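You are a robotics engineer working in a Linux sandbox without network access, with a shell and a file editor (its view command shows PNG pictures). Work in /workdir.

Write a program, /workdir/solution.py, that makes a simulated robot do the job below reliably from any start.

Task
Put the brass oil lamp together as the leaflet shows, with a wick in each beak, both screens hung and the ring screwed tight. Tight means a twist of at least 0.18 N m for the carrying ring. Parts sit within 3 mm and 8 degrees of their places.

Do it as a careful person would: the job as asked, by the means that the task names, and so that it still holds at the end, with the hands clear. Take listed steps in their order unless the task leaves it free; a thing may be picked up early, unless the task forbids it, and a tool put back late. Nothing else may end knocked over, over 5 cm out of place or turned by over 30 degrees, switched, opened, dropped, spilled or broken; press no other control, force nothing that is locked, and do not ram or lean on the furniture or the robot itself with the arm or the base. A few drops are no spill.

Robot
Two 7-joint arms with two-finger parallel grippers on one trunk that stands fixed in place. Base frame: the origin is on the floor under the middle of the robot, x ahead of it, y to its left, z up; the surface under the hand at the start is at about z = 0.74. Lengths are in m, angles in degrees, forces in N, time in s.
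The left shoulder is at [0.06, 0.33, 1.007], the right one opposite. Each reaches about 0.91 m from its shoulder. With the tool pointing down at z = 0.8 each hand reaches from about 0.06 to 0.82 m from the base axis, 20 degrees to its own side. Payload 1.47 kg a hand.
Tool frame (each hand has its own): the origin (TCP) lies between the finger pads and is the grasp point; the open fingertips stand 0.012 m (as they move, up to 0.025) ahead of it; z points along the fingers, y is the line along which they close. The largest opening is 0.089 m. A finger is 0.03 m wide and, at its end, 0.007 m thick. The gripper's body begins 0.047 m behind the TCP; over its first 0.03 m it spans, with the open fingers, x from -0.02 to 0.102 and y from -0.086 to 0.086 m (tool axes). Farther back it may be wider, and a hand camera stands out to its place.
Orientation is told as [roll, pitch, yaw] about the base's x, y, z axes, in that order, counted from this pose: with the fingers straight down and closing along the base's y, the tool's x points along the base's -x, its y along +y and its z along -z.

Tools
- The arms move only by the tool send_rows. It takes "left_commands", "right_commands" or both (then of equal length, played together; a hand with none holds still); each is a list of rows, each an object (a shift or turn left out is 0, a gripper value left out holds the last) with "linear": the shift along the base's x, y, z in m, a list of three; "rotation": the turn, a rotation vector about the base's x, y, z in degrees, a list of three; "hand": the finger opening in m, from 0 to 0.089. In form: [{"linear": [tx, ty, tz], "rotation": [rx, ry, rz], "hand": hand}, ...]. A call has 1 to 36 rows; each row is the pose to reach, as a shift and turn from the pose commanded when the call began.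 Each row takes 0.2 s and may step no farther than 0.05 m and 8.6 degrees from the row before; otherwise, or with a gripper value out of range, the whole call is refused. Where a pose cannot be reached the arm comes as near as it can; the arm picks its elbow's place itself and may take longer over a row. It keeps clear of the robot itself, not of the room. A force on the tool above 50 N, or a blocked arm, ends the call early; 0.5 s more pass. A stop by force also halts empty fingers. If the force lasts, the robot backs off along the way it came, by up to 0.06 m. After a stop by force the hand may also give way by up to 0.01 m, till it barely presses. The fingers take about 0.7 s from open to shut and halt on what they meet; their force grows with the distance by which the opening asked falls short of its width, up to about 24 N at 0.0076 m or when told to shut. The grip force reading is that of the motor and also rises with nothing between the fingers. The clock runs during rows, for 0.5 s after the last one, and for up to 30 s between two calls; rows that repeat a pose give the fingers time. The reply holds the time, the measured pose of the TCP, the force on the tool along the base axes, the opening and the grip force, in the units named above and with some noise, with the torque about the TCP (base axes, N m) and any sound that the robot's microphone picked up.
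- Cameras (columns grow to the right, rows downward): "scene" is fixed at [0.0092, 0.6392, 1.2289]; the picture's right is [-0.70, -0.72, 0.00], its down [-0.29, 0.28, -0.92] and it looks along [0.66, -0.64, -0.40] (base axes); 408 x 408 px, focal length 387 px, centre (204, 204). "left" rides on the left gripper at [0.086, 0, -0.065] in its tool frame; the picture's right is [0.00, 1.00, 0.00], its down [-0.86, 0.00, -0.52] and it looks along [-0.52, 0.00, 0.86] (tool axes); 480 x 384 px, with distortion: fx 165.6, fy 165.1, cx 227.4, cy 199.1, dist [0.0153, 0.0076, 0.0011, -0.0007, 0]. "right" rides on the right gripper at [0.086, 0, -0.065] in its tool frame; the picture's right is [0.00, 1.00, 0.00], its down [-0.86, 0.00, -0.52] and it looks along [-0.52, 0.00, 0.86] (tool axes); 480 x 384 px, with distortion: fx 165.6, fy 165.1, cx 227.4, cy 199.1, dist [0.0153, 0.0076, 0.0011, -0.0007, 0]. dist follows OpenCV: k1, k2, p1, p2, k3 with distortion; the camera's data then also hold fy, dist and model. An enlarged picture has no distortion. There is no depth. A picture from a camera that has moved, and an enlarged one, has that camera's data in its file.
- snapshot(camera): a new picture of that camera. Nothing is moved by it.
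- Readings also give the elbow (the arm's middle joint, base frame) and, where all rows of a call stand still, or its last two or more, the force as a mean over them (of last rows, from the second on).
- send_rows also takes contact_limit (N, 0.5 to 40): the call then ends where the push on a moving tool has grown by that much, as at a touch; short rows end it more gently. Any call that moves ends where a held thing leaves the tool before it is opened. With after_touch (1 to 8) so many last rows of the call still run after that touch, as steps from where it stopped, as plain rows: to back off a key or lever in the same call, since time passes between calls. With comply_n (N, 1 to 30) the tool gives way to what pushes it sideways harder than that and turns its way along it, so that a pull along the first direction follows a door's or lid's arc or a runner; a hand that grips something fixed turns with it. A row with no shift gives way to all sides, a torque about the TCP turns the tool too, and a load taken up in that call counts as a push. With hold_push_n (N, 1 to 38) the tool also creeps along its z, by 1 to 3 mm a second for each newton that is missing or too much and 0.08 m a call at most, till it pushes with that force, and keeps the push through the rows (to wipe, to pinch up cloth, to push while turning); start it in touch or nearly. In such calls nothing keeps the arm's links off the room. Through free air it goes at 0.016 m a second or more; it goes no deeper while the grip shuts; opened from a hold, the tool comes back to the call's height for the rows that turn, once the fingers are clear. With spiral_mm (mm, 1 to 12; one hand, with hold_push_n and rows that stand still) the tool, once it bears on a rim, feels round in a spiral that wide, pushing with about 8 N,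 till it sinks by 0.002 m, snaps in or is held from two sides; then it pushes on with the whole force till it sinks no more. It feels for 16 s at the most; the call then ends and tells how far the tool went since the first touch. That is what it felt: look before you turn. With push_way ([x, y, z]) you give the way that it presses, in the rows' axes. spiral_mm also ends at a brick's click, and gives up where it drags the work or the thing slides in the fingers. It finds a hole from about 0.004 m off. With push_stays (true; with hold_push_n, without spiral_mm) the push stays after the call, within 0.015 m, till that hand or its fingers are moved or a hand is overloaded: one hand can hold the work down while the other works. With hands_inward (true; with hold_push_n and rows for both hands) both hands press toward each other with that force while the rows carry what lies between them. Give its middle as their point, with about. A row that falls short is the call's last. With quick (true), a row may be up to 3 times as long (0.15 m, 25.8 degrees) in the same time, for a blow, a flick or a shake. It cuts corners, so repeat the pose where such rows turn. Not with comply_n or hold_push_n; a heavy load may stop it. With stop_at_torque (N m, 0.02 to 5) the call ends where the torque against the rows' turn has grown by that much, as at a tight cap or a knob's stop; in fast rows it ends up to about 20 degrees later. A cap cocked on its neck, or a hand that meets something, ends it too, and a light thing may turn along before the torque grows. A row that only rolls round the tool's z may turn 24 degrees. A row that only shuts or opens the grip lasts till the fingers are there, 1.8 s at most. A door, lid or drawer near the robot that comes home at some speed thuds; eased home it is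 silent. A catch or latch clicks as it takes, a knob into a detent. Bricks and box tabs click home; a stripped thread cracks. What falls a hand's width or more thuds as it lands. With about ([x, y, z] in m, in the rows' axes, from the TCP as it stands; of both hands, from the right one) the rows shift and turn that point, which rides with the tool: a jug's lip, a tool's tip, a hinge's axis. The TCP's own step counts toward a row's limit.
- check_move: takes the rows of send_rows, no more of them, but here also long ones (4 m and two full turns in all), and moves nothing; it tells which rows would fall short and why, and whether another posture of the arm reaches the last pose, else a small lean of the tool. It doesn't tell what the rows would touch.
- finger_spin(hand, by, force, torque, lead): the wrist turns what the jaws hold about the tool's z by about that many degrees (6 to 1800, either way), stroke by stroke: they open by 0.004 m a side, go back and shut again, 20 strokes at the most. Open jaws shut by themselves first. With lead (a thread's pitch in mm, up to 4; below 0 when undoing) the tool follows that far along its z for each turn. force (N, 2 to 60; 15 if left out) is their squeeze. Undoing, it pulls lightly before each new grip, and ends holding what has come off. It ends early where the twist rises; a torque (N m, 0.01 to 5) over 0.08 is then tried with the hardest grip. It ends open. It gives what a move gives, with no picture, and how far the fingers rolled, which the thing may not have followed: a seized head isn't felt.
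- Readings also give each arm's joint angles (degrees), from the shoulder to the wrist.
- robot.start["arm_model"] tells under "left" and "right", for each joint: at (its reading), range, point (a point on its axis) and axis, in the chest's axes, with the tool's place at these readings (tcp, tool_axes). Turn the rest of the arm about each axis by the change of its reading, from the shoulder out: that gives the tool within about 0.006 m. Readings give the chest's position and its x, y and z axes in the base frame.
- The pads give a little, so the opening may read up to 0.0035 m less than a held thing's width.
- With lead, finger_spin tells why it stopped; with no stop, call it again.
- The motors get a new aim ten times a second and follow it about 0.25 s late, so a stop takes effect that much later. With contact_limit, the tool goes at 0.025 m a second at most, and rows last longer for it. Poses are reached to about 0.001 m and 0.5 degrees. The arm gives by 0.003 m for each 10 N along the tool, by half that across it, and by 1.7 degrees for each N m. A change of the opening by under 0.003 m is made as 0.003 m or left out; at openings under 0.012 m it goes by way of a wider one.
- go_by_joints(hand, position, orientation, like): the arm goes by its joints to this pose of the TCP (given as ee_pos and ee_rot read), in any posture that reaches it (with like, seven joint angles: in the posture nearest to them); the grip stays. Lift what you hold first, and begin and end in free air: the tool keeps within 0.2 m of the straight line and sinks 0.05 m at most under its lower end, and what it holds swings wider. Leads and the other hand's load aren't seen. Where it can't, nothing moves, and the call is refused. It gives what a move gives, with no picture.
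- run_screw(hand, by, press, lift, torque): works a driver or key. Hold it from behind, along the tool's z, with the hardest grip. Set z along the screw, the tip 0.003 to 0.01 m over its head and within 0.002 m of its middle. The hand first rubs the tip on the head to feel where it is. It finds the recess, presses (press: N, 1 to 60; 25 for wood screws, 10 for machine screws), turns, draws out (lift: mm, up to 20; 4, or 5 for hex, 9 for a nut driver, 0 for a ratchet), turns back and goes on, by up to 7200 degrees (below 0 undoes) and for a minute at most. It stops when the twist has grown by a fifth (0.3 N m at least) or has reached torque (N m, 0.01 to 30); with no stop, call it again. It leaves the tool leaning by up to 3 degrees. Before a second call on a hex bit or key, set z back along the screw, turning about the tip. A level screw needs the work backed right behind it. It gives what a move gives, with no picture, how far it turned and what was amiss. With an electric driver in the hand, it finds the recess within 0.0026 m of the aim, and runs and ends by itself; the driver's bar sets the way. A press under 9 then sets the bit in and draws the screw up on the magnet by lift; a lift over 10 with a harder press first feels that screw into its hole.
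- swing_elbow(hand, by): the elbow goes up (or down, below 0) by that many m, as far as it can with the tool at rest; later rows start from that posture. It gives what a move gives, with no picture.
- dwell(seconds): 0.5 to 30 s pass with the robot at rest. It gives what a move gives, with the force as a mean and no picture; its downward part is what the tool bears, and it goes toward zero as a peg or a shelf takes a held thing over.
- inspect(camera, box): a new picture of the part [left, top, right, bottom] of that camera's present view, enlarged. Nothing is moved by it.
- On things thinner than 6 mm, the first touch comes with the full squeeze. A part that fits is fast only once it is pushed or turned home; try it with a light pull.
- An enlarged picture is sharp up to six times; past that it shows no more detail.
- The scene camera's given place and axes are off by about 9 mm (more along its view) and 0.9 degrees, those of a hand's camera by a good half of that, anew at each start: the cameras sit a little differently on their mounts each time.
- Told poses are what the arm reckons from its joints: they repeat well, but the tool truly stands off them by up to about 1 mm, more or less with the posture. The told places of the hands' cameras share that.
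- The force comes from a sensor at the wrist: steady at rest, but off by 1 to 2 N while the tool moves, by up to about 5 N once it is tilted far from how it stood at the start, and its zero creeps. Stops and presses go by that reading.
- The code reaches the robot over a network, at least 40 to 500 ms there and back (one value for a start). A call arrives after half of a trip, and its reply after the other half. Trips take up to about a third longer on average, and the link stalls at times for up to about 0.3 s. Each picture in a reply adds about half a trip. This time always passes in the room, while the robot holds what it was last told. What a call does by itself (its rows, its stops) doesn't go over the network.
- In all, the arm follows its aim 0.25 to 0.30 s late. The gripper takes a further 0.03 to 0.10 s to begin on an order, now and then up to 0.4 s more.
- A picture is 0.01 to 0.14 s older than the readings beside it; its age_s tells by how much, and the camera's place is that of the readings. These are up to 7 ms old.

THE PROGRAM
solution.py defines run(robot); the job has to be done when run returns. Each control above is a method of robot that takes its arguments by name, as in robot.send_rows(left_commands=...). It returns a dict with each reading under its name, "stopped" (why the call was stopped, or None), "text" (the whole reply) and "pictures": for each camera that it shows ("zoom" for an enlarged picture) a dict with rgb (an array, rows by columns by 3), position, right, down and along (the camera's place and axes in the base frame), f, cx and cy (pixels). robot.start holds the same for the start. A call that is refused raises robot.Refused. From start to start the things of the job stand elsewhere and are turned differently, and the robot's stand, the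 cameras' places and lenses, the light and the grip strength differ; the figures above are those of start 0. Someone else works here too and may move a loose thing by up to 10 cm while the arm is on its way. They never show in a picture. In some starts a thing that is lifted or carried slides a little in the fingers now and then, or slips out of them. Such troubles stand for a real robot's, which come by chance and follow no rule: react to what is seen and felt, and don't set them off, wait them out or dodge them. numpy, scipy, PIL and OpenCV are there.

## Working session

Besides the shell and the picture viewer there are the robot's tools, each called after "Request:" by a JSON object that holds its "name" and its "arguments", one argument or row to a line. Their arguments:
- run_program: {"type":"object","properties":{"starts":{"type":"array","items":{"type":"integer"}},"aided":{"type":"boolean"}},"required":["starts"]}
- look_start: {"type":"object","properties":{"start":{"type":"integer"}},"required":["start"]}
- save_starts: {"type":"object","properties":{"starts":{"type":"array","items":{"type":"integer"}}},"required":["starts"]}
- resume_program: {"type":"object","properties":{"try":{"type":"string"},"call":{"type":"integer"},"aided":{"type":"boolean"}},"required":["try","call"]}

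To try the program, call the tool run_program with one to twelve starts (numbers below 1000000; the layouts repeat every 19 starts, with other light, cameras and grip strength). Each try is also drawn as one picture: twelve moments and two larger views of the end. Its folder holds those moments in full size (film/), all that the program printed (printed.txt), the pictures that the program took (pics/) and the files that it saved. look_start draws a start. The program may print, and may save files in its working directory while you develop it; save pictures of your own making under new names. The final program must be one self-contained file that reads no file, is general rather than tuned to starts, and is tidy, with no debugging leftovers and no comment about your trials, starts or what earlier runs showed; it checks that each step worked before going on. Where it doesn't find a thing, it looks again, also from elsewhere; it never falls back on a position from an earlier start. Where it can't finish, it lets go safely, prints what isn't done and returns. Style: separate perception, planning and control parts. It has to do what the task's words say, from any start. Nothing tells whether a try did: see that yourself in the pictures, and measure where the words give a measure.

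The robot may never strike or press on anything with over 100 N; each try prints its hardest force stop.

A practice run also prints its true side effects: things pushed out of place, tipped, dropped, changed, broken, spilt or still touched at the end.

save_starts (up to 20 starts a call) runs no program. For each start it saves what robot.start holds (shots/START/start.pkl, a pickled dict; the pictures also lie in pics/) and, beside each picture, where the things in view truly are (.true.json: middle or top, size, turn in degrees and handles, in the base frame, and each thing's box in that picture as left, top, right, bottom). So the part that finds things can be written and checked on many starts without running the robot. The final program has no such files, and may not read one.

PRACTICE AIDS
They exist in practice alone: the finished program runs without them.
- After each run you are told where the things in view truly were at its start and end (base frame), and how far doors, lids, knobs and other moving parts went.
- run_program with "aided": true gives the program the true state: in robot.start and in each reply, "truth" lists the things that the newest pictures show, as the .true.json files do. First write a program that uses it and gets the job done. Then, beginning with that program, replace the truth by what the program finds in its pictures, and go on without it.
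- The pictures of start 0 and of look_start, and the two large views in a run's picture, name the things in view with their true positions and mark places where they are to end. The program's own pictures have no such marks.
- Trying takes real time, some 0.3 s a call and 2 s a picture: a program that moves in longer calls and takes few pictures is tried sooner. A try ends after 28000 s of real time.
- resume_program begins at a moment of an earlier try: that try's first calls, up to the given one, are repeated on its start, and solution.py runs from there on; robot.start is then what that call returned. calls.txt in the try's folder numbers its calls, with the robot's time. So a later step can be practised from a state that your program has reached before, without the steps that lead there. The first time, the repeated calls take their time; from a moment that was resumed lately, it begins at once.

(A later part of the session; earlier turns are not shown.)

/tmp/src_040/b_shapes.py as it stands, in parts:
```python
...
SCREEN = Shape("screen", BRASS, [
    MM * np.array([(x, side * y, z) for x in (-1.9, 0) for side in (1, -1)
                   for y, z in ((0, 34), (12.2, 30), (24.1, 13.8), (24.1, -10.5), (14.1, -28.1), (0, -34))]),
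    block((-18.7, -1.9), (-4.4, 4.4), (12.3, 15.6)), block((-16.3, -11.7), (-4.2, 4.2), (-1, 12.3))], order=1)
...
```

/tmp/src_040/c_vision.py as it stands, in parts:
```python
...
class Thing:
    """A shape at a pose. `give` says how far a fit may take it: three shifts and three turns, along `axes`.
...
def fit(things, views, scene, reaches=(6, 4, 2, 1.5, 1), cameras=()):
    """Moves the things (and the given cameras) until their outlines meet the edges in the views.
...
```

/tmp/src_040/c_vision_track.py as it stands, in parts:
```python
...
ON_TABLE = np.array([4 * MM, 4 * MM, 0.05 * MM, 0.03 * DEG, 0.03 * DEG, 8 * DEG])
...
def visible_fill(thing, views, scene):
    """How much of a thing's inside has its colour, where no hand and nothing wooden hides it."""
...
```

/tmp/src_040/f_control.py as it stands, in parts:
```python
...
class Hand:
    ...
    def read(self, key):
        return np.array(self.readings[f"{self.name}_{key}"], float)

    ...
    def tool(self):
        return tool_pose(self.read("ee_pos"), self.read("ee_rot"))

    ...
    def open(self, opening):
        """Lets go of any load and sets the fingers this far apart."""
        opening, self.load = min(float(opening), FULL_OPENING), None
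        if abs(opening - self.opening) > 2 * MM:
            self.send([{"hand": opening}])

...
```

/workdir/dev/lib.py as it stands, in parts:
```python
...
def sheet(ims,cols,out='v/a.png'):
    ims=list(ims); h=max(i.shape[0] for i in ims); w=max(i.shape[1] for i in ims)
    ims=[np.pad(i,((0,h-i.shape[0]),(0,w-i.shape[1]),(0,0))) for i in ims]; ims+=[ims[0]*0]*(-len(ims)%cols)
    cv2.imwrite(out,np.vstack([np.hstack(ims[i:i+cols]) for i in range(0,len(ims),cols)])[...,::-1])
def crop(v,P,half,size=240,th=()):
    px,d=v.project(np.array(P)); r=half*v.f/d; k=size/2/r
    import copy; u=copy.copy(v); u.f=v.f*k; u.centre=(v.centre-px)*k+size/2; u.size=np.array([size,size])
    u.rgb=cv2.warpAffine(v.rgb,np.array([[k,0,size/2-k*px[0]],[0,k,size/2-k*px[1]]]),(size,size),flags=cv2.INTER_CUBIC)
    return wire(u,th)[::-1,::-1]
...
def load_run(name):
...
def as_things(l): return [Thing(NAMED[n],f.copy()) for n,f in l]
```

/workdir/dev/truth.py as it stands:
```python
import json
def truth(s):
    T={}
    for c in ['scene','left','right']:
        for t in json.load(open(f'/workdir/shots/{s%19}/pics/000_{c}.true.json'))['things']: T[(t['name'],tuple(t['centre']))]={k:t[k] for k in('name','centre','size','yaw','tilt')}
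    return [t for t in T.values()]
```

Request:
{"name": "run_program", "arguments": {
  "starts": [212,213,214,215,216,217,218,219,220,221,222,223]
}}

```text
start 212: the program ran to its end; ended at 891 s after 458 calls; force stops 0; side effects: none; picture: runs/041_start212/film.png
truly, at the start (base frame, m): lamp foot middle [0.676, -0.155, 0.844], turned -150.0 degrees; lamp baluster middle [0.368, 0.152, 0.759], turned -70.0 degrees; drip dish middle [0.537, 0.085, 0.75], turned -7.0 degrees; brass bead middle [0.436, 0.178, 0.75], turned -104.0 degrees; oil font middle [0.543, 0.296, 0.755], turned 56.0 degrees; wick holder middle [0.422, -0.558, 0.757], turned 164.0 degrees; wick holder middle [0.564, -0.569, 0.757], turned 17.0 degrees; wick holder middle [0.439, -0.248, 0.757], turned -2.0 degrees; wick holder middle [0.499, -0.495, 0.757], turned 59.0 degrees; domed cover middle [0.811, 0.121, 0.753], turned 39.0 degrees; screen arm middle [0.439, -0.191, 0.751], turned -4.0 degrees; lamp screen middle [0.494, -0.237, 0.746], turned -50.0 degrees; lamp screen middle [0.73, -0.381, 0.758], turned 85.0 degrees; carrying ring middle [0.573, -0.497, 0.748], turned -137.0 degrees; wick stand middle [0.422, -0.4, 0.753], turned -90.0 degrees; screen rest middle [0.637, -0.35, 0.772], turned -90.0 degrees
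truly, at the end (base frame, m): lamp foot middle [0.418, -0.022, 0.844], turned -156.0 degrees; lamp baluster middle [0.417, -0.022, 0.799], turned -130.0 degrees; drip dish middle [0.418, -0.022, 0.828], turned 78.0 degrees; brass bead middle [0.418, -0.022, 0.848], turned -148.0 degrees; oil font middle [0.418, -0.022, 0.873], turned 42.0 degrees; wick holder middle [0.452, -0.059, 0.893], turned 164.0 degrees; wick holder middle [0.385, 0.015, 0.893], turned 165.0 degrees; wick holder middle [0.382, -0.056, 0.893], turned 24.0 degrees; wick holder middle [0.455, 0.011, 0.893], turned 116.0 degrees; domed cover middle [0.418, -0.022, 0.901], turned 40.0 degrees; screen arm middle [0.418, -0.022, 0.925], turned -46.0 degrees; lamp screen middle [0.364, 0.035, 0.916], turned 134.0 degrees; lamp screen middle [0.472, -0.078, 0.916], turned -46.0 degrees; carrying ring middle [0.418, -0.022, 0.965], turned -111.0 degrees; wick stand middle [0.422, -0.4, 0.753], turned -90.0 degrees
Trying again: the bead is not where it was.
The lamp is put together.

start 213: the program ran to its end; ended at 864 s after 462 calls; force stops 0; side effects: none; picture: runs/041_start213/film.png
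truly, at the start (base frame, m): lamp foot middle [0.598, -0.041, 0.844], turned -8.0 degrees; lamp baluster middle [0.628, 0.317, 0.759], turned -166.0 degrees; drip dish middle [0.53, 0.141, 0.75], turned -109.0 degrees; brass bead middle [0.703, 0.319, 0.75], turned 139.0 degrees; oil font middle [0.477, 0.369, 0.755], turned 53.0 degrees; wick holder middle [0.535, -0.207, 0.747], turned 101.0 degrees; wick holder middle [0.427, 0.017, 0.757], turned -37.0 degrees; wick holder middle [0.562, -0.255, 0.757], turned 162.0 degrees; wick holder middle [0.57, -0.314, 0.757], turned 168.0 degrees; domed cover middle [0.762, 0.155, 0.753], turned -156.0 degrees; screen arm middle [0.501, -0.499, 0.751], turned -107.0 degrees; lamp screen middle [0.653, -0.179, 0.76], turned 97.0 degrees; lamp screen middle [0.512, -0.173, 0.746], turned 93.0 degrees; carrying ring middle [0.588, -0.39, 0.748], turned -163.0 degrees; wick stand middle [0.422, -0.3, 0.753], turned -90.0 degrees; screen rest middle [0.637, -0.251, 0.772], turned -97.0 degrees
truly, at the end (base frame, m): lamp foot middle [0.418, 0.001, 0.844], turned -3.0 degrees; lamp baluster middle [0.418, 0.002, 0.799], turned 170.0 degrees; drip dish middle [0.418, 0.002, 0.828], turned -10.0 degrees; brass bead middle [0.419, 0.001, 0.848], turned 82.0 degrees; oil font middle [0.418, 0.002, 0.873], turned 42.0 degrees; wick holder middle [0.451, -0.035, 0.893], turned 132.0 degrees; wick holder middle [0.385, 0.039, 0.893], turned 44.0 degrees; wick holder middle [0.381, -0.031, 0.893], turned -156.0 degrees; wick holder middle [0.455, 0.035, 0.893], turned -153.0 degrees; domed cover middle [0.418, 0.001, 0.901], turned -120.0 degrees; screen arm middle [0.418, 0.002, 0.925], turned 132.0 degrees; lamp screen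 middle [0.366, 0.06, 0.916], turned 132.0 degrees; lamp screen middle [0.47, -0.057, 0.916], turned -48.0 degrees; carrying ring middle [0.418, 0.001, 0.965], turned -103.0 degrees; wick stand middle [0.422, -0.3, 0.753], turned -90.0 degrees
The lamp is put together.

start 214: the program ran to its end; ended at 824 s after 411 calls; force stops 0; side effects: none; picture: runs/041_start214/film.png
truly, at the start (base frame, m): lamp foot middle [0.502, 0.061, 0.844], turned -177.0 degrees; lamp baluster middle [0.389, 0.017, 0.759], turned 150.0 degrees; drip dish middle [0.347, 0.248, 0.75], turned 25.0 degrees; brass bead middle [0.227, 0.198, 0.75], turned 157.0 degrees; oil font middle [0.339, 0.436, 0.755], turned -112.0 degrees; wick holder middle [0.41, -0.169, 0.757], turned -102.0 degrees; wick holder middle [0.339, -0.063, 0.757], turned 28.0 degrees; domed cover middle [0.626, 0.225, 0.753], turned 94.0 degrees; screen arm middle [0.371, -0.224, 0.751], turned -90.0 degrees; lamp screen middle [0.461, -0.295, 0.746], turned 93.0 degrees; lamp screen middle [0.42, -0.392, 0.746], turned -67.0 degrees; carrying ring middle [0.35, -0.348, 0.748], turned -179.0 degrees; screen rest middle [0.487, -0.15, 0.772], turned -90.0 degrees; wick stand middle [0.272, -0.2, 0.753], turned -90.0 degrees; leaflet middle [0.727, -0.194, 0.873], turned -90.0 degrees
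truly, at the end (base frame, m): lamp foot middle [0.491, 0.01, 0.844], turned 180.0 degrees; lamp baluster middle [0.491, 0.01, 0.799], turned 47.0 degrees; drip dish middle [0.492, 0.01, 0.828], turned 38.0 degrees; brass bead middle [0.491, 0.01, 0.848], turned 113.0 degrees; oil font middle [0.491, 0.01, 0.873], turned -142.0 degrees; wick holder middle [0.461, 0.05, 0.893], turned -97.0 degrees; wick holder middle [0.531, 0.04, 0.893], turned 67.0 degrees; wick holder middle [0.522, -0.03, 0.893], turned 45.0 degrees; wick holder middle [0.451, -0.02, 0.893], turned -8.0 degrees; domed cover middle [0.49, 0.01, 0.901], turned 68.0 degrees; screen arm middle [0.491, 0.01, 0.925], turned -55.0 degrees; lamp screen middle [0.446, 0.074, 0.916], turned 125.0 degrees; lamp screen middle [0.536, -0.054, 0.916], turned -55.0 degrees; carrying ring middle [0.491, 0.01, 0.965], turned -22.0 degrees; wick stand middle [0.272, -0.2, 0.753], turned -90.0 degrees
The lamp is put together.

start 215: the program ran to its end; ended at 803 s after 423 calls; force stops 0; side effects: none; picture: runs/041_start215/film.png
truly, at the start (base frame, m): lamp foot middle [0.566, -0.114, 0.844], turned 144.0 degrees; lamp baluster middle [0.597, 0.03, 0.759], turned 35.0 degrees; drip dish middle [0.756, -0.015, 0.75], turned -171.0 degrees; brass bead middle [0.435, 0.003, 0.75], turned 138.0 degrees; oil font middle [0.416, 0.215, 0.755], turned 113.0 degrees; wick holder middle [0.498, -0.587, 0.757], turned 179.0 degrees; wick holder middle [0.546, -0.493, 0.757], turned -54.0 degrees; wick holder middle [0.38, -0.561, 0.757], turned -38.0 degrees; wick holder middle [0.515, -0.241, 0.757], turned 145.0 degrees; domed cover middle [0.629, 0.153, 0.753], turned 59.0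 degrees; screen arm middle [0.41, -0.13, 0.751], turned 64.0 degrees; lamp screen middle [0.417, -0.281, 0.748], turned -45.0 degrees; lamp screen middle [0.576, -0.252, 0.746], turned 86.0 degrees; carrying ring middle [0.393, -0.257, 0.748], turned -102.0 degrees; wick stand middle [0.372, -0.401, 0.753], turned -90.0 degrees; screen rest middle [0.587, -0.35, 0.772], turned -90.0 degrees
truly, at the end (base frame, m): lamp foot middle [0.368, -0.095, 0.844], turned 138.0 degrees; lamp baluster middle [0.369, -0.096, 0.799], turned 106.0 degrees; drip dish middle [0.368, -0.095, 0.828], turned -38.0 degrees; brass bead middle [0.368, -0.095, 0.848], turned 13.0 degrees; oil font middle [0.369, -0.096, 0.873], turned 40.0 degrees; wick holder middle [0.401, -0.134, 0.893], turned 178.0 degrees; wick holder middle [0.331, -0.128, 0.893], turned 13.0 degrees; wick holder middle [0.407, -0.064, 0.893], turned 43.0 degrees; wick holder middle [0.337, -0.058, 0.893], turned -108.0 degrees; domed cover middle [0.368, -0.095, 0.901], turned 20.0 degrees; screen arm middle [0.369, -0.095, 0.925], turned 130.0 degrees; lamp screen middle [0.419, -0.155, 0.916], turned -50.0 degrees; lamp screen middle [0.318, -0.036, 0.916], turned 130.0 degrees; carrying ring middle [0.368, -0.095, 0.965], turned -117.0 degrees; wick stand middle [0.372, -0.401, 0.753], turned -90.0 degrees
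The lamp is put together.

start 216: the program ran to its end; ended at 818 s after 467 calls; force stops 0; side effects: none; picture: runs/041_start216/film.png
truly, at the start (base frame, m): lamp foot middle [0.657, 0.02, 0.844], turned -83.0 degrees; lamp baluster middle [0.441, 0.202, 0.759], turned 80.0 degrees; drip dish middle [0.62, 0.214, 0.75], turned -86.0 degrees; brass bead middle [0.403, 0.044, 0.75], turned 55.0 degrees; oil font middle [0.467, 0.372, 0.755], turned -74.0 degrees; wick holder middle [0.371, -0.255, 0.757], turned 144.0 degrees; wick holder middle [0.66, -0.416, 0.757], turned -177.0 degrees; wick holder middle [0.544, -0.418, 0.757], turned 76.0 degrees; wick holder middle [0.357, -0.349, 0.757], turned 37.0 degrees; domed cover middle [0.768, 0.344, 0.753], turned 62.0 degrees; screen arm middle [0.605, -0.323, 0.751], turned -7.0 degrees; lamp screen middle [0.535, -0.156, 0.746], turned 40.0 degrees; lamp screen middle [0.383, -0.095, 0.746], turned 0.0 degrees; carrying ring middle [0.598, -0.4, 0.748], turned -15.0 degrees; wick stand middle [0.422, -0.25, 0.753], turned -90.0 degrees; screen rest middle [0.637, -0.2, 0.772], turned -90.0 degrees
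truly, at the end (base frame, m): lamp foot middle [0.503, 0.012, 0.844], turned -80.0 degrees; lamp baluster middle [0.503, 0.012, 0.799], turned 151.0 degrees; drip dish middle [0.503, 0.012, 0.828], turned 2.0 degrees; brass bead middle [0.502, 0.013, 0.848], turned -118.0 degrees; oil font middle [0.503, 0.012, 0.873], turned -54.0 degrees; wick holder middle [0.532, -0.028, 0.893], turned 105.0 degrees; wick holder middle [0.463, -0.017, 0.893], turned -132.0 degrees; wick holder middle [0.543, 0.041, 0.893], turned 124.0 degrees; wick holder middle [0.474, 0.052, 0.893], turned 154.0 degrees; domed cover middle [0.502, 0.012, 0.901], turned 23.0 degrees; screen arm middle [0.503, 0.012, 0.925], turned 125.0 degrees; lamp screen middle [0.547, -0.052, 0.916], turned -55.0 degrees; lamp screen middle [0.458, 0.076, 0.916], turned 125.0 degrees; carrying ring middle [0.503, 0.012, 0.965], turned -99.0 degrees; wick stand middle [0.422, -0.25, 0.753], turned -90.0 degrees
Trying again: the baluster slipped out of the fingers.
The lamp is put together.

start 217: the program ran to its end; ended at 1014 s after 506 calls; force stops 0; side effects: none; picture: runs/041_start217/film.png
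truly, at the start (base frame, m): lamp foot middle [0.637, -0.1, 0.844], turned -90.0 degrees; lamp baluster middle [0.763, -0.157, 0.759], turned -129.0 degrees; drip dish middle [0.777, 0.072, 0.75], turned 46.0 degrees; brass bead middle [0.449, -0.067, 0.75], turned -90.0 degrees; oil font middle [0.578, 0.306, 0.755], turned -2.0 degrees; wick holder middle [0.598, -0.271, 0.757], turned -88.0 degrees; wick holder middle [0.652, -0.524, 0.757], turned 151.0 degrees; wick holder middle [0.748, -0.216, 0.757], turned 140.0 degrees; wick holder middle [0.611, -0.407, 0.757], turned -42.0 degrees; domed cover middle [0.708, 0.214, 0.753], turned -132.0 degrees; screen arm middle [0.49, -0.165, 0.751], turned -143.0 degrees; lamp screen middle [0.746, -0.401, 0.746], turned 59.0 degrees; lamp screen middle [0.645, -0.199, 0.746], turned 0.0 degrees; carrying ring middle [0.592, -0.346, 0.748], turned 23.0 degrees; wick stand middle [0.472, -0.35, 0.753], turned -90.0 degrees; screen rest middle [0.687, -0.3, 0.772], turned -90.0 degrees
truly, at the end (base frame, m): lamp foot middle [0.49, 0.048, 0.844], turned -93.0 degrees; lamp baluster middle [0.49, 0.047, 0.799], turned 93.0 degrees; drip dish middle [0.49, 0.047, 0.828], turned -40.0 degrees; brass bead middle [0.49, 0.047, 0.848], turned 48.0 degrees; oil font middle [0.49, 0.048, 0.873], turned 41.0 degrees; wick holder middle [0.527, 0.08, 0.893], turned -61.0 degrees; wick holder middle [0.452, 0.016, 0.893], turned -151.0 degrees; wick holder middle [0.522, 0.011, 0.893], turned 92.0 degrees; wick holder middle [0.457, 0.086, 0.893], turned 88.0 degrees; domed cover middle [0.489, 0.047, 0.901], turned -159.0 degrees; screen arm middle [0.49, 0.047, 0.925], turned 131.0 degrees; lamp screen middle [0.541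, -0.012, 0.916], turned -49.0 degrees; lamp screen middle [0.439, 0.106, 0.916], turned 131.0 degrees; carrying ring middle [0.49, 0.048, 0.965], turned -97.0 degrees; wick stand middle [0.472, -0.35, 0.753], turned -90.0 degrees
Trying again: the screen slipped out of the fingers.
Trying again: the screen is not where it was.
The lamp is put together.

start 218: the program ran to its end; ended at 838 s after 466 calls; force stops 0; side effects: none; picture: runs/041_start218/film.png
truly, at the start (base frame, m): lamp foot middle [0.451, -0.079, 0.844], turned -31.0 degrees; lamp baluster middle [0.351, 0.137, 0.759], turned 35.0 degrees; drip dish middle [0.748, -0.094, 0.75], turned -134.0 degrees; brass bead middle [0.371, 0.035, 0.75], turned -91.0 degrees; oil font middle [0.546, 0.298, 0.755], turned -90.0 degrees; wick holder middle [0.407, -0.258, 0.757], turned -74.0 degrees; wick holder middle [0.382, -0.211, 0.757], turned 137.0 degrees; wick holder middle [0.618, -0.192, 0.757], turned -86.0 degrees; wick holder middle [0.523, -0.424, 0.757], turned -51.0 degrees; domed cover middle [0.597, 0.011, 0.753], turned -111.0 degrees; screen arm middle [0.523, -0.29, 0.751], turned 93.0 degrees; lamp screen middle [0.651, -0.249, 0.759], turned 171.0 degrees; lamp screen middle [0.462, -0.561, 0.746], turned 102.0 degrees; carrying ring middle [0.562, -0.52, 0.748], turned 106.0 degrees; wick stand middle [0.372, -0.4, 0.753], turned -90.0 degrees; screen rest middle [0.6, -0.295, 0.772], turned -99.0 degrees
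truly, at the end (base frame, m): lamp foot middle [0.451, -0.079, 0.844], turned -32.0 degrees; lamp baluster middle [0.451, -0.079, 0.799], turned -155.0 degrees; drip dish middle [0.451, -0.079, 0.828], turned 62.0 degrees; brass bead middle [0.451, -0.079, 0.848], turned 129.0 degrees; oil font middle [0.451, -0.079, 0.873], turned -56.0 degrees; wick holder middle [0.478, -0.12, 0.893], turned -60.0 degrees; wick holder middle [0.423, -0.038, 0.893], turned 149.0 degrees; wick holder middle [0.492, -0.052, 0.893], turned 4.0 degrees; wick holder middle [0.409, -0.107, 0.893], turned -11.0 degrees; domed cover middle [0.451, -0.079, 0.901], turned -106.0 degrees; screen arm middle [0.451, -0.079, 0.925], turned -56.0 degrees; lamp screen middle [0.407, -0.015, 0.916], turned 124.0 degrees; lamp screen middle [0.495, -0.144, 0.916], turned -56.0 degrees; carrying ring middle [0.451, -0.079, 0.965], turned -107.0 degrees; wick stand middle [0.372, -0.4, 0.753], turned -90.0 degrees
Trying again: the baluster slipped out of the fingers.
The lamp is put together.

start 219: the program ran to its end; ended at 978 s after 512 calls; force stops 0; side effects: none; picture: runs/041_start219/film.png
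truly, at the start (base frame, m): lamp foot middle [0.596, -0.062, 0.844], turned 157.0 degrees; lamp baluster middle [0.404, 0.116, 0.759], turned 78.0 degrees; drip dish middle [0.572, 0.171, 0.75], turned 173.0 degrees; brass bead middle [0.31, 0.247, 0.75], turned -112.0 degrees; oil font middle [0.398, 0.376, 0.755], turned 103.0 degrees; wick holder middle [0.286, -0.074, 0.757], turned -61.0 degrees; wick holder middle [0.326, -0.047, 0.757], turned -3.0 degrees; wick holder middle [0.441, -0.473, 0.757], turned -10.0 degrees; wick holder middle [0.327, -0.083, 0.757], turned -23.0 degrees; domed cover middle [0.441, -0.019, 0.753], turned 36.0 degrees; screen arm middle [0.583, -0.44, 0.751], turned -163.0 degrees; lamp screen middle [0.479, -0.281, 0.746], turned 135.0 degrees; lamp screen middle [0.409, -0.2, 0.758], turned -85.0 degrees; carrying ring middle [0.624, -0.193, 0.748], turned 72.0 degrees; screen rest middle [0.537, -0.25, 0.772], turned -90.0 degrees; wick stand middle [0.322, -0.3, 0.753], turned -90.0 degrees
truly, at the end (base frame, m): lamp foot middle [0.48, -0.001, 0.844], turned 165.0 degrees; lamp baluster middle [0.481, -0.001, 0.799], turned -1.0 degrees; drip dish middle [0.48, -0.001, 0.828], turned -11.0 degrees; brass bead middle [0.48, -0.001, 0.848], turned -123.0 degrees; oil font middle [0.48, -0.001, 0.873], turned 35.0 degrees; wick holder middle [0.451, 0.039, 0.893], turned -56.0 degrees; wick holder middle [0.52, 0.027, 0.893], turned -22.0 degrees; wick holder middle [0.439, -0.029, 0.893], turned 50.0 degrees; wick holder middle [0.508, -0.043, 0.893], turned 11.0 degrees; domed cover middle [0.48, -0.001, 0.901], turned 35.0 degrees; screen arm middle [0.48, -0.001, 0.925], turned -55.0 degrees; lamp screen middle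 [0.435, 0.062, 0.916], turned 125.0 degrees; lamp screen middle [0.525, -0.065, 0.916], turned -55.0 degrees; carrying ring middle [0.48, -0.001, 0.965], turned -107.0 degrees; wick stand middle [0.322, -0.3, 0.753], turned -90.0 degrees; screen rest middle [0.537, -0.25, 0.772], turned -90.0 degrees
Trying again: the oil font is not where it was.
The lamp is put together.

start 220: the program ran to its end; ended at 1283 s after 565 calls; force stops 0; side effects: none; picture: runs/041_start220/film.png
truly, at the start (base frame, m): lamp foot middle [0.605, 0.08, 0.844], turned -7.0 degrees; lamp baluster middle [0.461, -0.09, 0.759], turned -54.0 degrees; drip dish middle [0.689, 0.305, 0.75], turned 35.0 degrees; brass bead middle [0.499, 0.19, 0.75], turned 11.0 degrees; oil font middle [0.487, 0.322, 0.755], turned 144.0 degrees; wick holder middle [0.42, -0.224, 0.757], turned 165.0 degrees; wick holder middle [0.445, -0.464, 0.757], turned -7.0 degrees; wick holder middle [0.359, -0.482, 0.757], turned -96.0 degrees; wick holder middle [0.402, -0.459, 0.757], turned -153.0 degrees; domed cover middle [0.77, -0.05, 0.753], turned 96.0 degrees; screen arm middle [0.625, -0.394, 0.751], turned -119.0 degrees; lamp screen middle [0.523, -0.242, 0.758], turned 18.0 degrees; lamp screen middle [0.511, -0.167, 0.746], turned -149.0 degrees; carrying ring middle [0.684, -0.12, 0.748], turned -83.0 degrees; wick stand middle [0.422, -0.35, 0.753], turned -90.0 degrees; screen rest middle [0.567, -0.227, 0.772], turned -72.0 degrees
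truly, at the end (base frame, m): lamp foot middle [0.424, 0.019, 0.844], turned -3.0 degrees; lamp baluster middle [0.424, 0.02, 0.799], turned -5.0 degrees; drip dish middle [0.424, 0.019, 0.828], turned -25.0 degrees; brass bead middle [0.424, 0.019, 0.848], turned 127.0 degrees; oil font middle [0.424, 0.019, 0.873], turned 131.0 degrees; wick holder middle [0.457, -0.019, 0.893], turned -145.0 degrees; wick holder middle [0.387, -0.015, 0.893], turned 98.0 degrees; wick holder middle [0.462, 0.052, 0.893], turned -40.0 degrees; wick holder middle [0.391, 0.056, 0.893], turned 65.0 degrees; domed cover middle [0.424, 0.019, 0.901], turned 108.0 degrees; screen arm middle [0.425, 0.019, 0.925], turned -48.0 degrees; lamp screen middle [0.477, -0.039, 0.916], turned -48.0 degrees; lamp screen middle [0.372, 0.077, 0.916], turned 132.0 degrees; carrying ring middle [0.424, 0.019, 0.965], turned -99.0 degrees; wick stand middle [0.422, -0.35, 0.753], turned -90.0 degrees
Trying again: the bead is not where it was.
Trying again: the screen slipped out of the fingers.
The lamp is put together.

start 221: the program ran to its end; ended at 1255 s after 616 calls; force stops 0; side effects: none; picture: runs/041_start221/film.png
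truly, at the start (base frame, m): lamp foot middle [0.493, -0.077, 0.844], turned -91.0 degrees; lamp baluster middle [0.45, 0.216, 0.759], turned 60.0 degrees; drip dish middle [0.482, 0.096, 0.75], turned 166.0 degrees; brass bead middle [0.612, 0.235, 0.75], turned -65.0 degrees; oil font middle [0.395, 0.385, 0.755], turned 101.0 degrees; wick holder middle [0.401, -0.255, 0.757], turned -169.0 degrees; wick holder middle [0.44, -0.196, 0.757], turned -136.0 degrees; wick holder middle [0.399, -0.143, 0.757], turned -46.0 degrees; domed cover middle [0.339, -0.056, 0.753], turned 158.0 degrees; screen arm middle [0.6, -0.202, 0.751], turned 97.0 degrees; lamp screen middle [0.29, -0.106, 0.746], turned 170.0 degrees; lamp screen middle [0.452, -0.269, 0.749], turned -135.0 degrees; carrying ring middle [0.546, -0.536, 0.748], turned 8.0 degrees; screen rest middle [0.511, -0.323, 0.772], turned -105.0 degrees; leaflet middle [0.798, -0.437, 0.873], turned -83.0 degrees; wick stand middle [0.322, -0.35, 0.753], turned -90.0 degrees
truly, at the end (base frame, m): lamp foot middle [0.481, -0.039, 0.844], turned -88.0 degrees; lamp baluster middle [0.481, -0.039, 0.799], turned -48.0 degrees; drip dish middle [0.481, -0.04, 0.828], turned 42.0 degrees; brass bead middle [0.481, -0.039, 0.848], turned 75.0 degrees; oil font middle [0.481, -0.039, 0.873], turned 121.0 degrees; wick holder middle [0.507, -0.082, 0.893], turned -180.0 degrees; wick holder middle [0.523, -0.013, 0.893], turned -134.0 degrees; wick holder middle [0.456, 0.004, 0.893], turned -22.0 degrees; wick holder middle [0.438, -0.064, 0.893], turned 55.0 degrees; domed cover middle [0.481, -0.04, 0.901], turned -164.0 degrees; screen arm middle [0.481, -0.04, 0.925], turned 121.0 degrees; lamp screen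 middle [0.441, 0.027, 0.916], turned 121.0 degrees; lamp screen middle [0.52, -0.107, 0.916], turned -59.0 degrees; carrying ring middle [0.481, -0.039, 0.965], turned -105.0 degrees; wick stand middle [0.322, -0.35, 0.753], turned -90.0 degrees; screen rest middle [0.511, -0.323, 0.772], turned -105.0 degrees
Trying again: the wick holder is not where it was.
Trying again: the wick holder is not where it was.
Trying again: the screen is not seen in its seat.
The lamp is put together.

start 222: the program ran to its end; ended at 1057 s after 560 calls; force stops 0; side effects: none; picture: runs/041_start222/film.png
truly, at the start (base frame, m): lamp foot middle [0.728, -0.033, 0.844], turned 2.0 degrees; lamp baluster middle [0.46, 0.252, 0.759], turned 131.0 degrees; drip dish middle [0.581, 0.141, 0.75], turned -20.0 degrees; brass bead middle [0.419, 0.026, 0.75], turned 141.0 degrees; oil font middle [0.562, 0.368, 0.755], turned -115.0 degrees; wick holder middle [0.699, -0.162, 0.757], turned 161.0 degrees; wick holder middle [0.489, -0.008, 0.757], turned 73.0 degrees; wick holder middle [0.526, -0.101, 0.757], turned 39.0 degrees; wick holder middle [0.476, -0.157, 0.757], turned -149.0 degrees; domed cover middle [0.432, 0.168, 0.753], turned 20.0 degrees; screen arm middle [0.461, -0.497, 0.751], turned 172.0 degrees; lamp screen middle [0.542, -0.033, 0.746], turned -51.0 degrees; lamp screen middle [0.703, -0.447, 0.758], turned -61.0 degrees; carrying ring middle [0.735, -0.229, 0.748], turned 72.0 degrees; wick stand middle [0.422, -0.3, 0.753], turned -90.0 degrees; screen rest middle [0.637, -0.25, 0.772], turned -90.0 degrees
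truly, at the end (base frame, m): lamp foot middle [0.446, 0.139, 0.844], turned -3.0 degrees; lamp baluster middle [0.446, 0.139, 0.799], turned 132.0 degrees; drip dish middle [0.446, 0.139, 0.828], turned -92.0 degrees; brass bead middle [0.446, 0.139, 0.848], turned 132.0 degrees; oil font middle [0.445, 0.139, 0.873], turned -127.0 degrees; wick holder middle [0.416, 0.099, 0.893], turned -157.0 degrees; wick holder middle [0.406, 0.169, 0.893], turned 90.0 degrees; wick holder middle [0.476, 0.179, 0.893], turned 128.0 degrees; wick holder middle [0.485, 0.109, 0.893], turned -129.0 degrees; domed cover middle [0.446, 0.139, 0.901], turned 14.0 degrees; screen arm middle [0.445, 0.139, 0.925], turned 142.0 degrees; lamp screen middle [0.507, 0.092, 0.916], turned -38.0 degrees; lamp screen middle [0.384, 0.187, 0.916], turned 142.0 degrees; carrying ring middle [0.446, 0.139, 0.965], turned -90.0 degrees; wick stand middle [0.422, -0.3, 0.753], turned -90.0 degrees
Trying again: the screen is not where it was.
Trying again: the screen is not where it was.
The lamp is put together.

start 223: the program ran to its end; ended at 849 s after 430 calls; force stops 0; side effects: none; picture: runs/041_start223/film.png
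truly, at the start (base frame, m): lamp foot middle [0.563, -0.077, 0.844], turned -89.0 degrees; lamp baluster middle [0.564, 0.228, 0.759], turned -88.0 degrees; drip dish middle [0.588, 0.112, 0.75], turned -117.0 degrees; brass bead middle [0.472, 0.054, 0.75], turned -7.0 degrees; oil font middle [0.624, 0.372, 0.755], turned 165.0 degrees; wick holder middle [0.625, -0.206, 0.757], turned -105.0 degrees; wick holder middle [0.751, -0.212, 0.757], turned 138.0 degrees; wick holder middle [0.423, -0.272, 0.757], turned -41.0 degrees; wick holder middle [0.415, -0.05, 0.757], turned 9.0 degrees; domed cover middle [0.865, 0.108, 0.753], turned -63.0 degrees; screen arm middle [0.594, -0.326, 0.751], turned 79.0 degrees; lamp screen middle [0.743, -0.28, 0.746], turned 56.0 degrees; lamp screen middle [0.726, -0.341, 0.756], turned 91.0 degrees; carrying ring middle [0.712, -0.482, 0.748], turned 145.0 degrees; wick stand middle [0.472, -0.3, 0.753], turned -90.0 degrees; screen rest middle [0.687, -0.25, 0.772], turned -90.0 degrees
truly, at the end (base frame, m): lamp foot middle [0.511, -0.02, 0.844], turned -95.0 degrees; lamp baluster middle [0.511, -0.02, 0.799], turned -46.0 degrees; drip dish middle [0.51, -0.021, 0.828], turned 44.0 degrees; brass bead middle [0.51, -0.02, 0.848], turned -139.0 degrees; oil font middle [0.511, -0.021, 0.873], turned 125.0 degrees; wick holder middle [0.539, -0.062, 0.893], turned -145.0 degrees; wick holder middle [0.471, -0.049, 0.893], turned 174.0 degrees; wick holder middle [0.552, 0.008, 0.893], turned -9.0 degrees; wick holder middle [0.483, 0.02, 0.893], turned -128.0 degrees; domed cover middle [0.511, -0.021, 0.901], turned -161.0 degrees; screen arm middle [0.511, -0.02, 0.925], turned -55.0 degrees; lamp screen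 middle [0.555, -0.085, 0.916], turned -55.0 degrees; lamp screen middle [0.467, 0.044, 0.916], turned 125.0 degrees; carrying ring middle [0.511, -0.02, 0.965], turned -99.0 degrees; wick stand middle [0.472, -0.3, 0.753], turned -90.0 degrees
The lamp is put together.
```

```bash
cd /workdir; cat > dev/final.py <<'E'
import re,sys,glob
for f in sorted(glob.glob(f'/workdir/runs/{sys.argv[1]}_*/log.txt')):
    t=open(f).read(); i=t.rfind('\nSCREW_DOWN'); z=[float(m.split()[-1]) for m in re.findall(r' T\[([^\]]*)\]',t[i:])] if i>0 else [0]
    base=sorted(z)[len(z)//2]
    print(f.split('/')[-2],'ring',round(max(z)-base),'|',len(re.findall('^NUDGE',t,re.M)),'nudges',len(re.findall('SEATED.*False',t)),'denied',re.findall('END.*',t))
E
python3 dev/final.py 041; for r in 217 221 222; do echo == $r; grep -n "MISHAP in [^m]\|STOCK m\|^REST\|^NUDGE\|SEATED.*False\|^PLAN_CL\|^PASS\|CONFIRM.*False\|SLID" runs/041_start$r/log.txt | cut -c1-150; done
```

```text
041_start212 ring 34 | 0 nudges 0 denied ['END cpu 80 calls 458']
041_start213 ring 28 | 0 nudges 0 denied ['END cpu 109 calls 462']
041_start214 ring 29 | 0 nudges 0 denied ['END cpu 93 calls 411']
041_start215 ring 34 | 0 nudges 0 denied ['END cpu 97 calls 423']
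041_start216 ring 31 | 0 nudges 0 denied ['END cpu 92 calls 467']
041_start217 ring 33 | 0 nudges 0 denied ['END cpu 105 calls 506']
041_start218 ring 31 | 0 nudges 0 denied ['END cpu 93 calls 466']
041_start219 ring 35 | 0 nudges 0 denied ['END cpu 144 calls 512']
041_start220 ring 32 | 0 nudges 0 denied ['END cpu 184 calls 565']
041_start221 ring 37 | 0 nudges 4 denied ['END cpu 139 calls 616']
041_start222 ring 34 | 0 nudges 0 denied ['END cpu 137 calls 560']
041_start223 ring 34 | 0 nudges 0 denied ['END cpu 96 calls 430']
== 217
38:STOCK missing []
360:SLID screen arm d[ 0.  -0.8  2.3] r[ 0.1  0.2 -4.5] sup 0.65/224
429:REST#60 screen n4 [ 766.7 -350.1  747.4] t79 m0.96 []
431:STOCK missing [] screen[ 766.7 -350.1  748.2]t79
475:CONFIRM screen False d[0. 0. 0.] r[0. 0. 0.]
477:MISHAP in pick the screen is not where it was
518:REST#72 screen n4 [ 766.8 -350.2  747.4] t79 m0.94 []
520:STOCK missing [] screen[ 766.8 -350.2  748.2]t79
567:PASS_OVER right 
574:SLID carrying ring d[-0.7 -0.3  0.9] r[0.1 2.7 1.8] sup 0.73/346
== 221
34:STOCK missing []
292:CONFIRM wick holder False d[0. 0. 0.] r[0. 0. 0.]
294:MISHAP in pick the wick holder is not where it was
330:REST#47 wick holder n3 [ 280.3 -446.3  757. ] t0 m0.78 []
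332:STOCK missing [] holder[ 280.3 -446.3  757. ]t0
340:CONFIRM wick holder False d[0. 0. 0.] r[0. 0. 0.]
342:MISHAP in pick the wick holder is not where it was
380:REST#57 wick holder n3 [ 280.3 -446.3  757. ] t0 m0.75 []
382:STOCK missing [] holder[ 280.3 -446.3  757. ]t0
432:SLID cover d[-1.5 -0.1  0.5] r[-1.3  1.5 -0.2] sup 0.67/123
437:SLID cover d[ 1.2  0.1 -0.3] r[-0.7 -2.6  0. ] sup 0.74/121
522:SEATED screen False d[-0.  -0.   0.4] r[-0.  -0.1 -0.2] s0.01/106
533:SEATED screen False d[-0.4 -0.6  3.2] r[ 1.1 -0.8  1.6] s0.06/383
534:MISHAP in put_on the screen is not seen in its seat
567:SEATED screen False d[0.  0.  0.1] r[ 0.  0. -0.] s0.02/71
576:SEATED screen False d[ 0.  -0.1  0.2] r[-0.2 -0.1 -0.2] s0.00/352
586:REST#86 screen n3 [ 534.6 -127.9  749.4] t90 m0.95 []
588:STOCK missing [] screen[ 534.6 -127.9  749.7]t90
603:PASS_OVER left 
654:PASS_OVER right 
702:PASS_OVER right 
== 222
65:STOCK missing []
140:SLID baluster d[ 0.  -0.2  0.4] r[ 0.1  5.7 -0.1] sup 0.55/121
459:SLID screen d[-1.1 -0.1  0.4] r[-0.1 -3.6 -0.6] sup 0.70/121
480:CONFIRM screen False d[0. 0. 0.] r[0. 0. 0.]
482:MISHAP in pick the screen is not where it was
521:REST#69 screen n4 [ 704.  -447.6  758. ] t133 m0.81 []
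523:STOCK missing [] screen[ 704.  -447.6  757.9]t133
529:CONFIRM screen False d[0. 0. 0.] r[0. 0. 0.]
531:MISHAP in pick the screen is not where it was
570:REST#75 screen n4 [ 703.8 -447.7  757.9] t133 m0.65 []
572:STOCK missing [] screen[ 703.8 -447.7  757.8]t133
586:PASS_OVER right 
633:PASS_OVER right 
```

```bash
cd /workdir && export OMP_NUM_THREADS=1 OPENBLAS_NUM_THREADS=1 && sed -n 494,523p runs/041_start221/log.txt | grep -v zoom | cut -c1-200; cat > /tmp/tc.py <<'E'
exec(open('/workdir/dev/lib.py').read())
ims=[]
for run in sys.argv[1:]:
    d,view,cams=load_run(run)
    for e in d['log']:
        if e['kind']=='confirm' and not e['ok'] and len(e['views'])==1:
            sc=as_things(e['scene']); p=sc[e['part']]; v=view(e['views'][0]); others=[t for t in sc if t is not p]
            trial=Thing(p.shape,p.frame,ON_TABLE); fit([trial],[v],others,(5,3,2,1.5,1))
            print(run,v.n,p.shape.name,round(visible_fill(trial,[v],others),2),round(trial.support,2),trial.seen)
            ims+=[crop(v,p.middle,p.shape.radius+.02,240,[]),crop(v,p.middle,p.shape.radius+.02,240,[p])]
sheet(ims,4)
E
python3 /tmp/tc.py 041_start217 041_start221 041_start222
```

```text
  371 t727 r joints  P[ 532.9 -122.5  987.7] F[ 0.4 -0.2 -0.1] T[-1.  2.  2.] g47.9 
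LOCATE#75 screen d[1.3 0.3 2.8] r[0. 0. 0.] s0.40/109 | foot [0.  0.6] | font -0.3 | arm 0.0 
  374 t731 r rows n=8 P[ 534.  -125.3  955.1] F[ 0.4 -0.2  0.4] T[-5. -1.  3.] g47.9 
LOCATE#76 screen d[0.2 0.7 5.3] r[ 0.   0.1 -0. ] s0.40/96 | foot [-0.   0.1] | font -0.3 | arm 0.1 
  377 t734 r rows n=2 P[ 535.8 -127.9  954.7] F[ 0.3 -0.4  0.2] T[-1. -1.  0.] g47.9 
  378 t739 r rows n=32 contact_limit=4.5 P[ 536.5 -130.2  930.2] F[ 1.6 -2.4  1.6] T[0. 2. 3.] g47.9 STOP stopped in row 23 (right hand): the force on the tool changed by as much as was asked; the com
  379 t755 r rows n=2 hold_push_n=5 spiral_mm=2.5 push_way=[0, 0, -1] P[ 538.2 -134.3  851.1] F[ 0.4 -0.1  0.1] T[-2.  0.  3.] g47.9 
  380 t761 r rows n=29 P[ 538.8 -134.4  993.4] F[ 0.3 -0.2  0.4] T[-4. -4.  1.] g47.9 
LOCATE#77 screen d[-0.5  0.3  0.6] r[0. 0. 0.] s0.42/129 | foot [-0.1 -0.3] | font 0.2 | arm 1.1 
  383 t765 r rows n=9 P[ 536.7 -127.8  958.6] F[0.6 0.1 0.2] T[-6.  1.  6.] g47.9 
LOCATE#78 screen d[ 0.1  0.2 -0.6] r[0. 0. 0.] s0.51/106 | foot [ 0.1 -0.1] | font -0.1 | arm 0.2 
  386 t768 r rows n=2 P[ 537.3 -127.9  954.1] F[ 0.6 -0.1  0.2] T[-4.  1.  6.] g47.9 
  387 t774 r rows n=32 contact_limit=4.5 P[ 538.2 -128.8  929.8] F[ 0.9 -0.9  1.6] T[1. 3. 4.] g47.9 STOP stopped in row 25 (right hand): the force on the tool changed by as much as was asked; the com
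  388 t775 r rows n=4 P[ 535.1 -130.2  933.6] F[ 1.7 -2.1  0. ] T[-7.  1.  7.] g47.9 
  389 t777 r rows n=1 P[ 534.7 -129.3  933.9] F[ 0.4 -0.1  0.5] T[-2.  0.  3.] g63.8 
     >> heard: thud
  390 t778 r rows n=5 P[ 534.6 -129.2  988.4] F[ 0.3 -0.4  0.3] T[3. 1. 0.] g63.8 
LAMP#79 | foot [-0.3  0. ] | font 0.1 | arm -0.5 
SEATED screen False d[-0.  -0.   0.4] r[-0.  -0.1 -0.2] s0.01/106
  393 t783 r joints dq [ 4.2  0.2 -4.6 -0.3  0.7  0.5 -0.5] P[ 511.8 -137.3 1020.3] F[0.6 0.1 0.6] T[-4.  4.  4.] g63.8 
041_start217 354 screen 0.53 0.91 163
041_start221 218 wick holder 0.52 1.0 59
041_start221 257 wick holder 0.51 1.0 61
041_start222 358 screen 0.53 0.6 128
041_start222 398 screen 0.54 0.6 129
```

View /workdir/v/a.png

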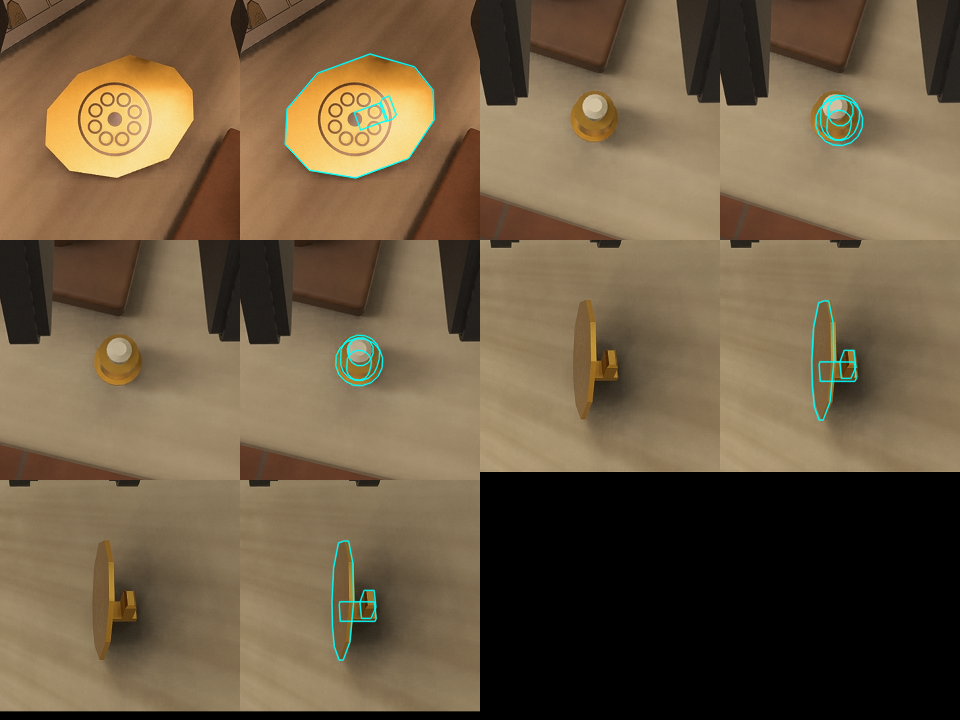

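```bash
cd /workdir && export OMP_NUM_THREADS=1 OPENBLAS_NUM_THREADS=1 && sed -n 478,494p runs/041_start221/log.txt | grep -v zoom | cut -c1-200; cat > /tmp/tl.py <<'E'
exec(open('/workdir/dev/lib.py').read())
d,view,cams=load_run('041_start221'); ims=[]
for k in (75,78):
    e=d['log'][k]; sc=as_things(e['after']); p=Thing(SCREEN,e['held'])
    for n,fr in zip(e['views'],e['corr']):
        v=view(n); v.told=fr; v.camera.correction=np.eye(4)
        ims+=[crop(v,p.middle,.06,300,[]),crop(v,p.middle,.06,300,[p])]
    print(e['held'][:3,:3].T@view(e['views'][0]).tool[:3,:3])
sheet(ims,4)
E
python3 /tmp/tl.py
```

```text
SEATED screen arm True d[0.  0.  0.1] r[-0.  -0.1 -0. ] s0.90/109
MOUNT_NEXT screen
PICK <right grip [4] cost 0.1 at [ 292.3 -105.8  769.2] z[-0.3  0.1 -1. ]> 
  361 t706 r joints  P[ 325.3 -111.9  969.2] F[ 0.7 -0.3  0.6] T[5. 8. 0.] g36.5 
  362 t708 r joints  P[ 291.8 -105.7  854.1] F[ 0.5 -0.6  0.3] T[ 7.  5. -1.] g36.5 
  363 t709 r rows n=1 P[ 292.  -105.9  854.3] F[ 0.6 -0.3  0.6] T[4. 6. 0.] g64.2 
CONFIRM screen True d[ 1.  -0.9  0. ] r[-0.  0. -2.]
  365 t713 r rows n=12 contact_limit=4 P[ 293.8 -106.5  807.4] F[0.7 0.  0.6] T[1. 7. 1.] g64.2 
CONFIRM screen True d[-0.2 -0.3  0. ] r[-0.   0.  -0.4]
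  367 t716 r rows n=12 contact_limit=4 P[ 293.3 -107.4  769.6] F[ 0.4 -0.3  0.7] T[4. 2. 0.] g64.2 
  368 t718 r rows n=1 P[ 293.3 -106.6  769.6] F[ 1.  -0.6  2.6] T[5. 8. 0.] g47.9 
  369 t721 r rows n=9 P[ 292.5 -107.7  854.1] F[ 0.4 -0.3  0.3] T[3. 3. 0.] g47.9 
PUT_ON <right grip [] cost 0.2 at [ 532.8 -122.9  923.2] z[-0.4  0.6 -0.6]> 
  370 t724 r joints  P[ 368.6  -88.3 1099.9] F[ 0.5 -0.3  0.1] T[4. 2. 0.] g47.9 
  371 t727 r joints  P[ 532.9 -122.5  987.7] F[ 0.4 -0.2 -0.1] T[-1.  2.  2.] g47.9 
[[-0.64  0.   -0.77]
 [-0.    1.    0.  ]
 [ 0.77  0.   -0.64]]
[[-0.65  0.   -0.76]
 [-0.    1.    0.  ]
 [ 0.76  0.   -0.65]]
```

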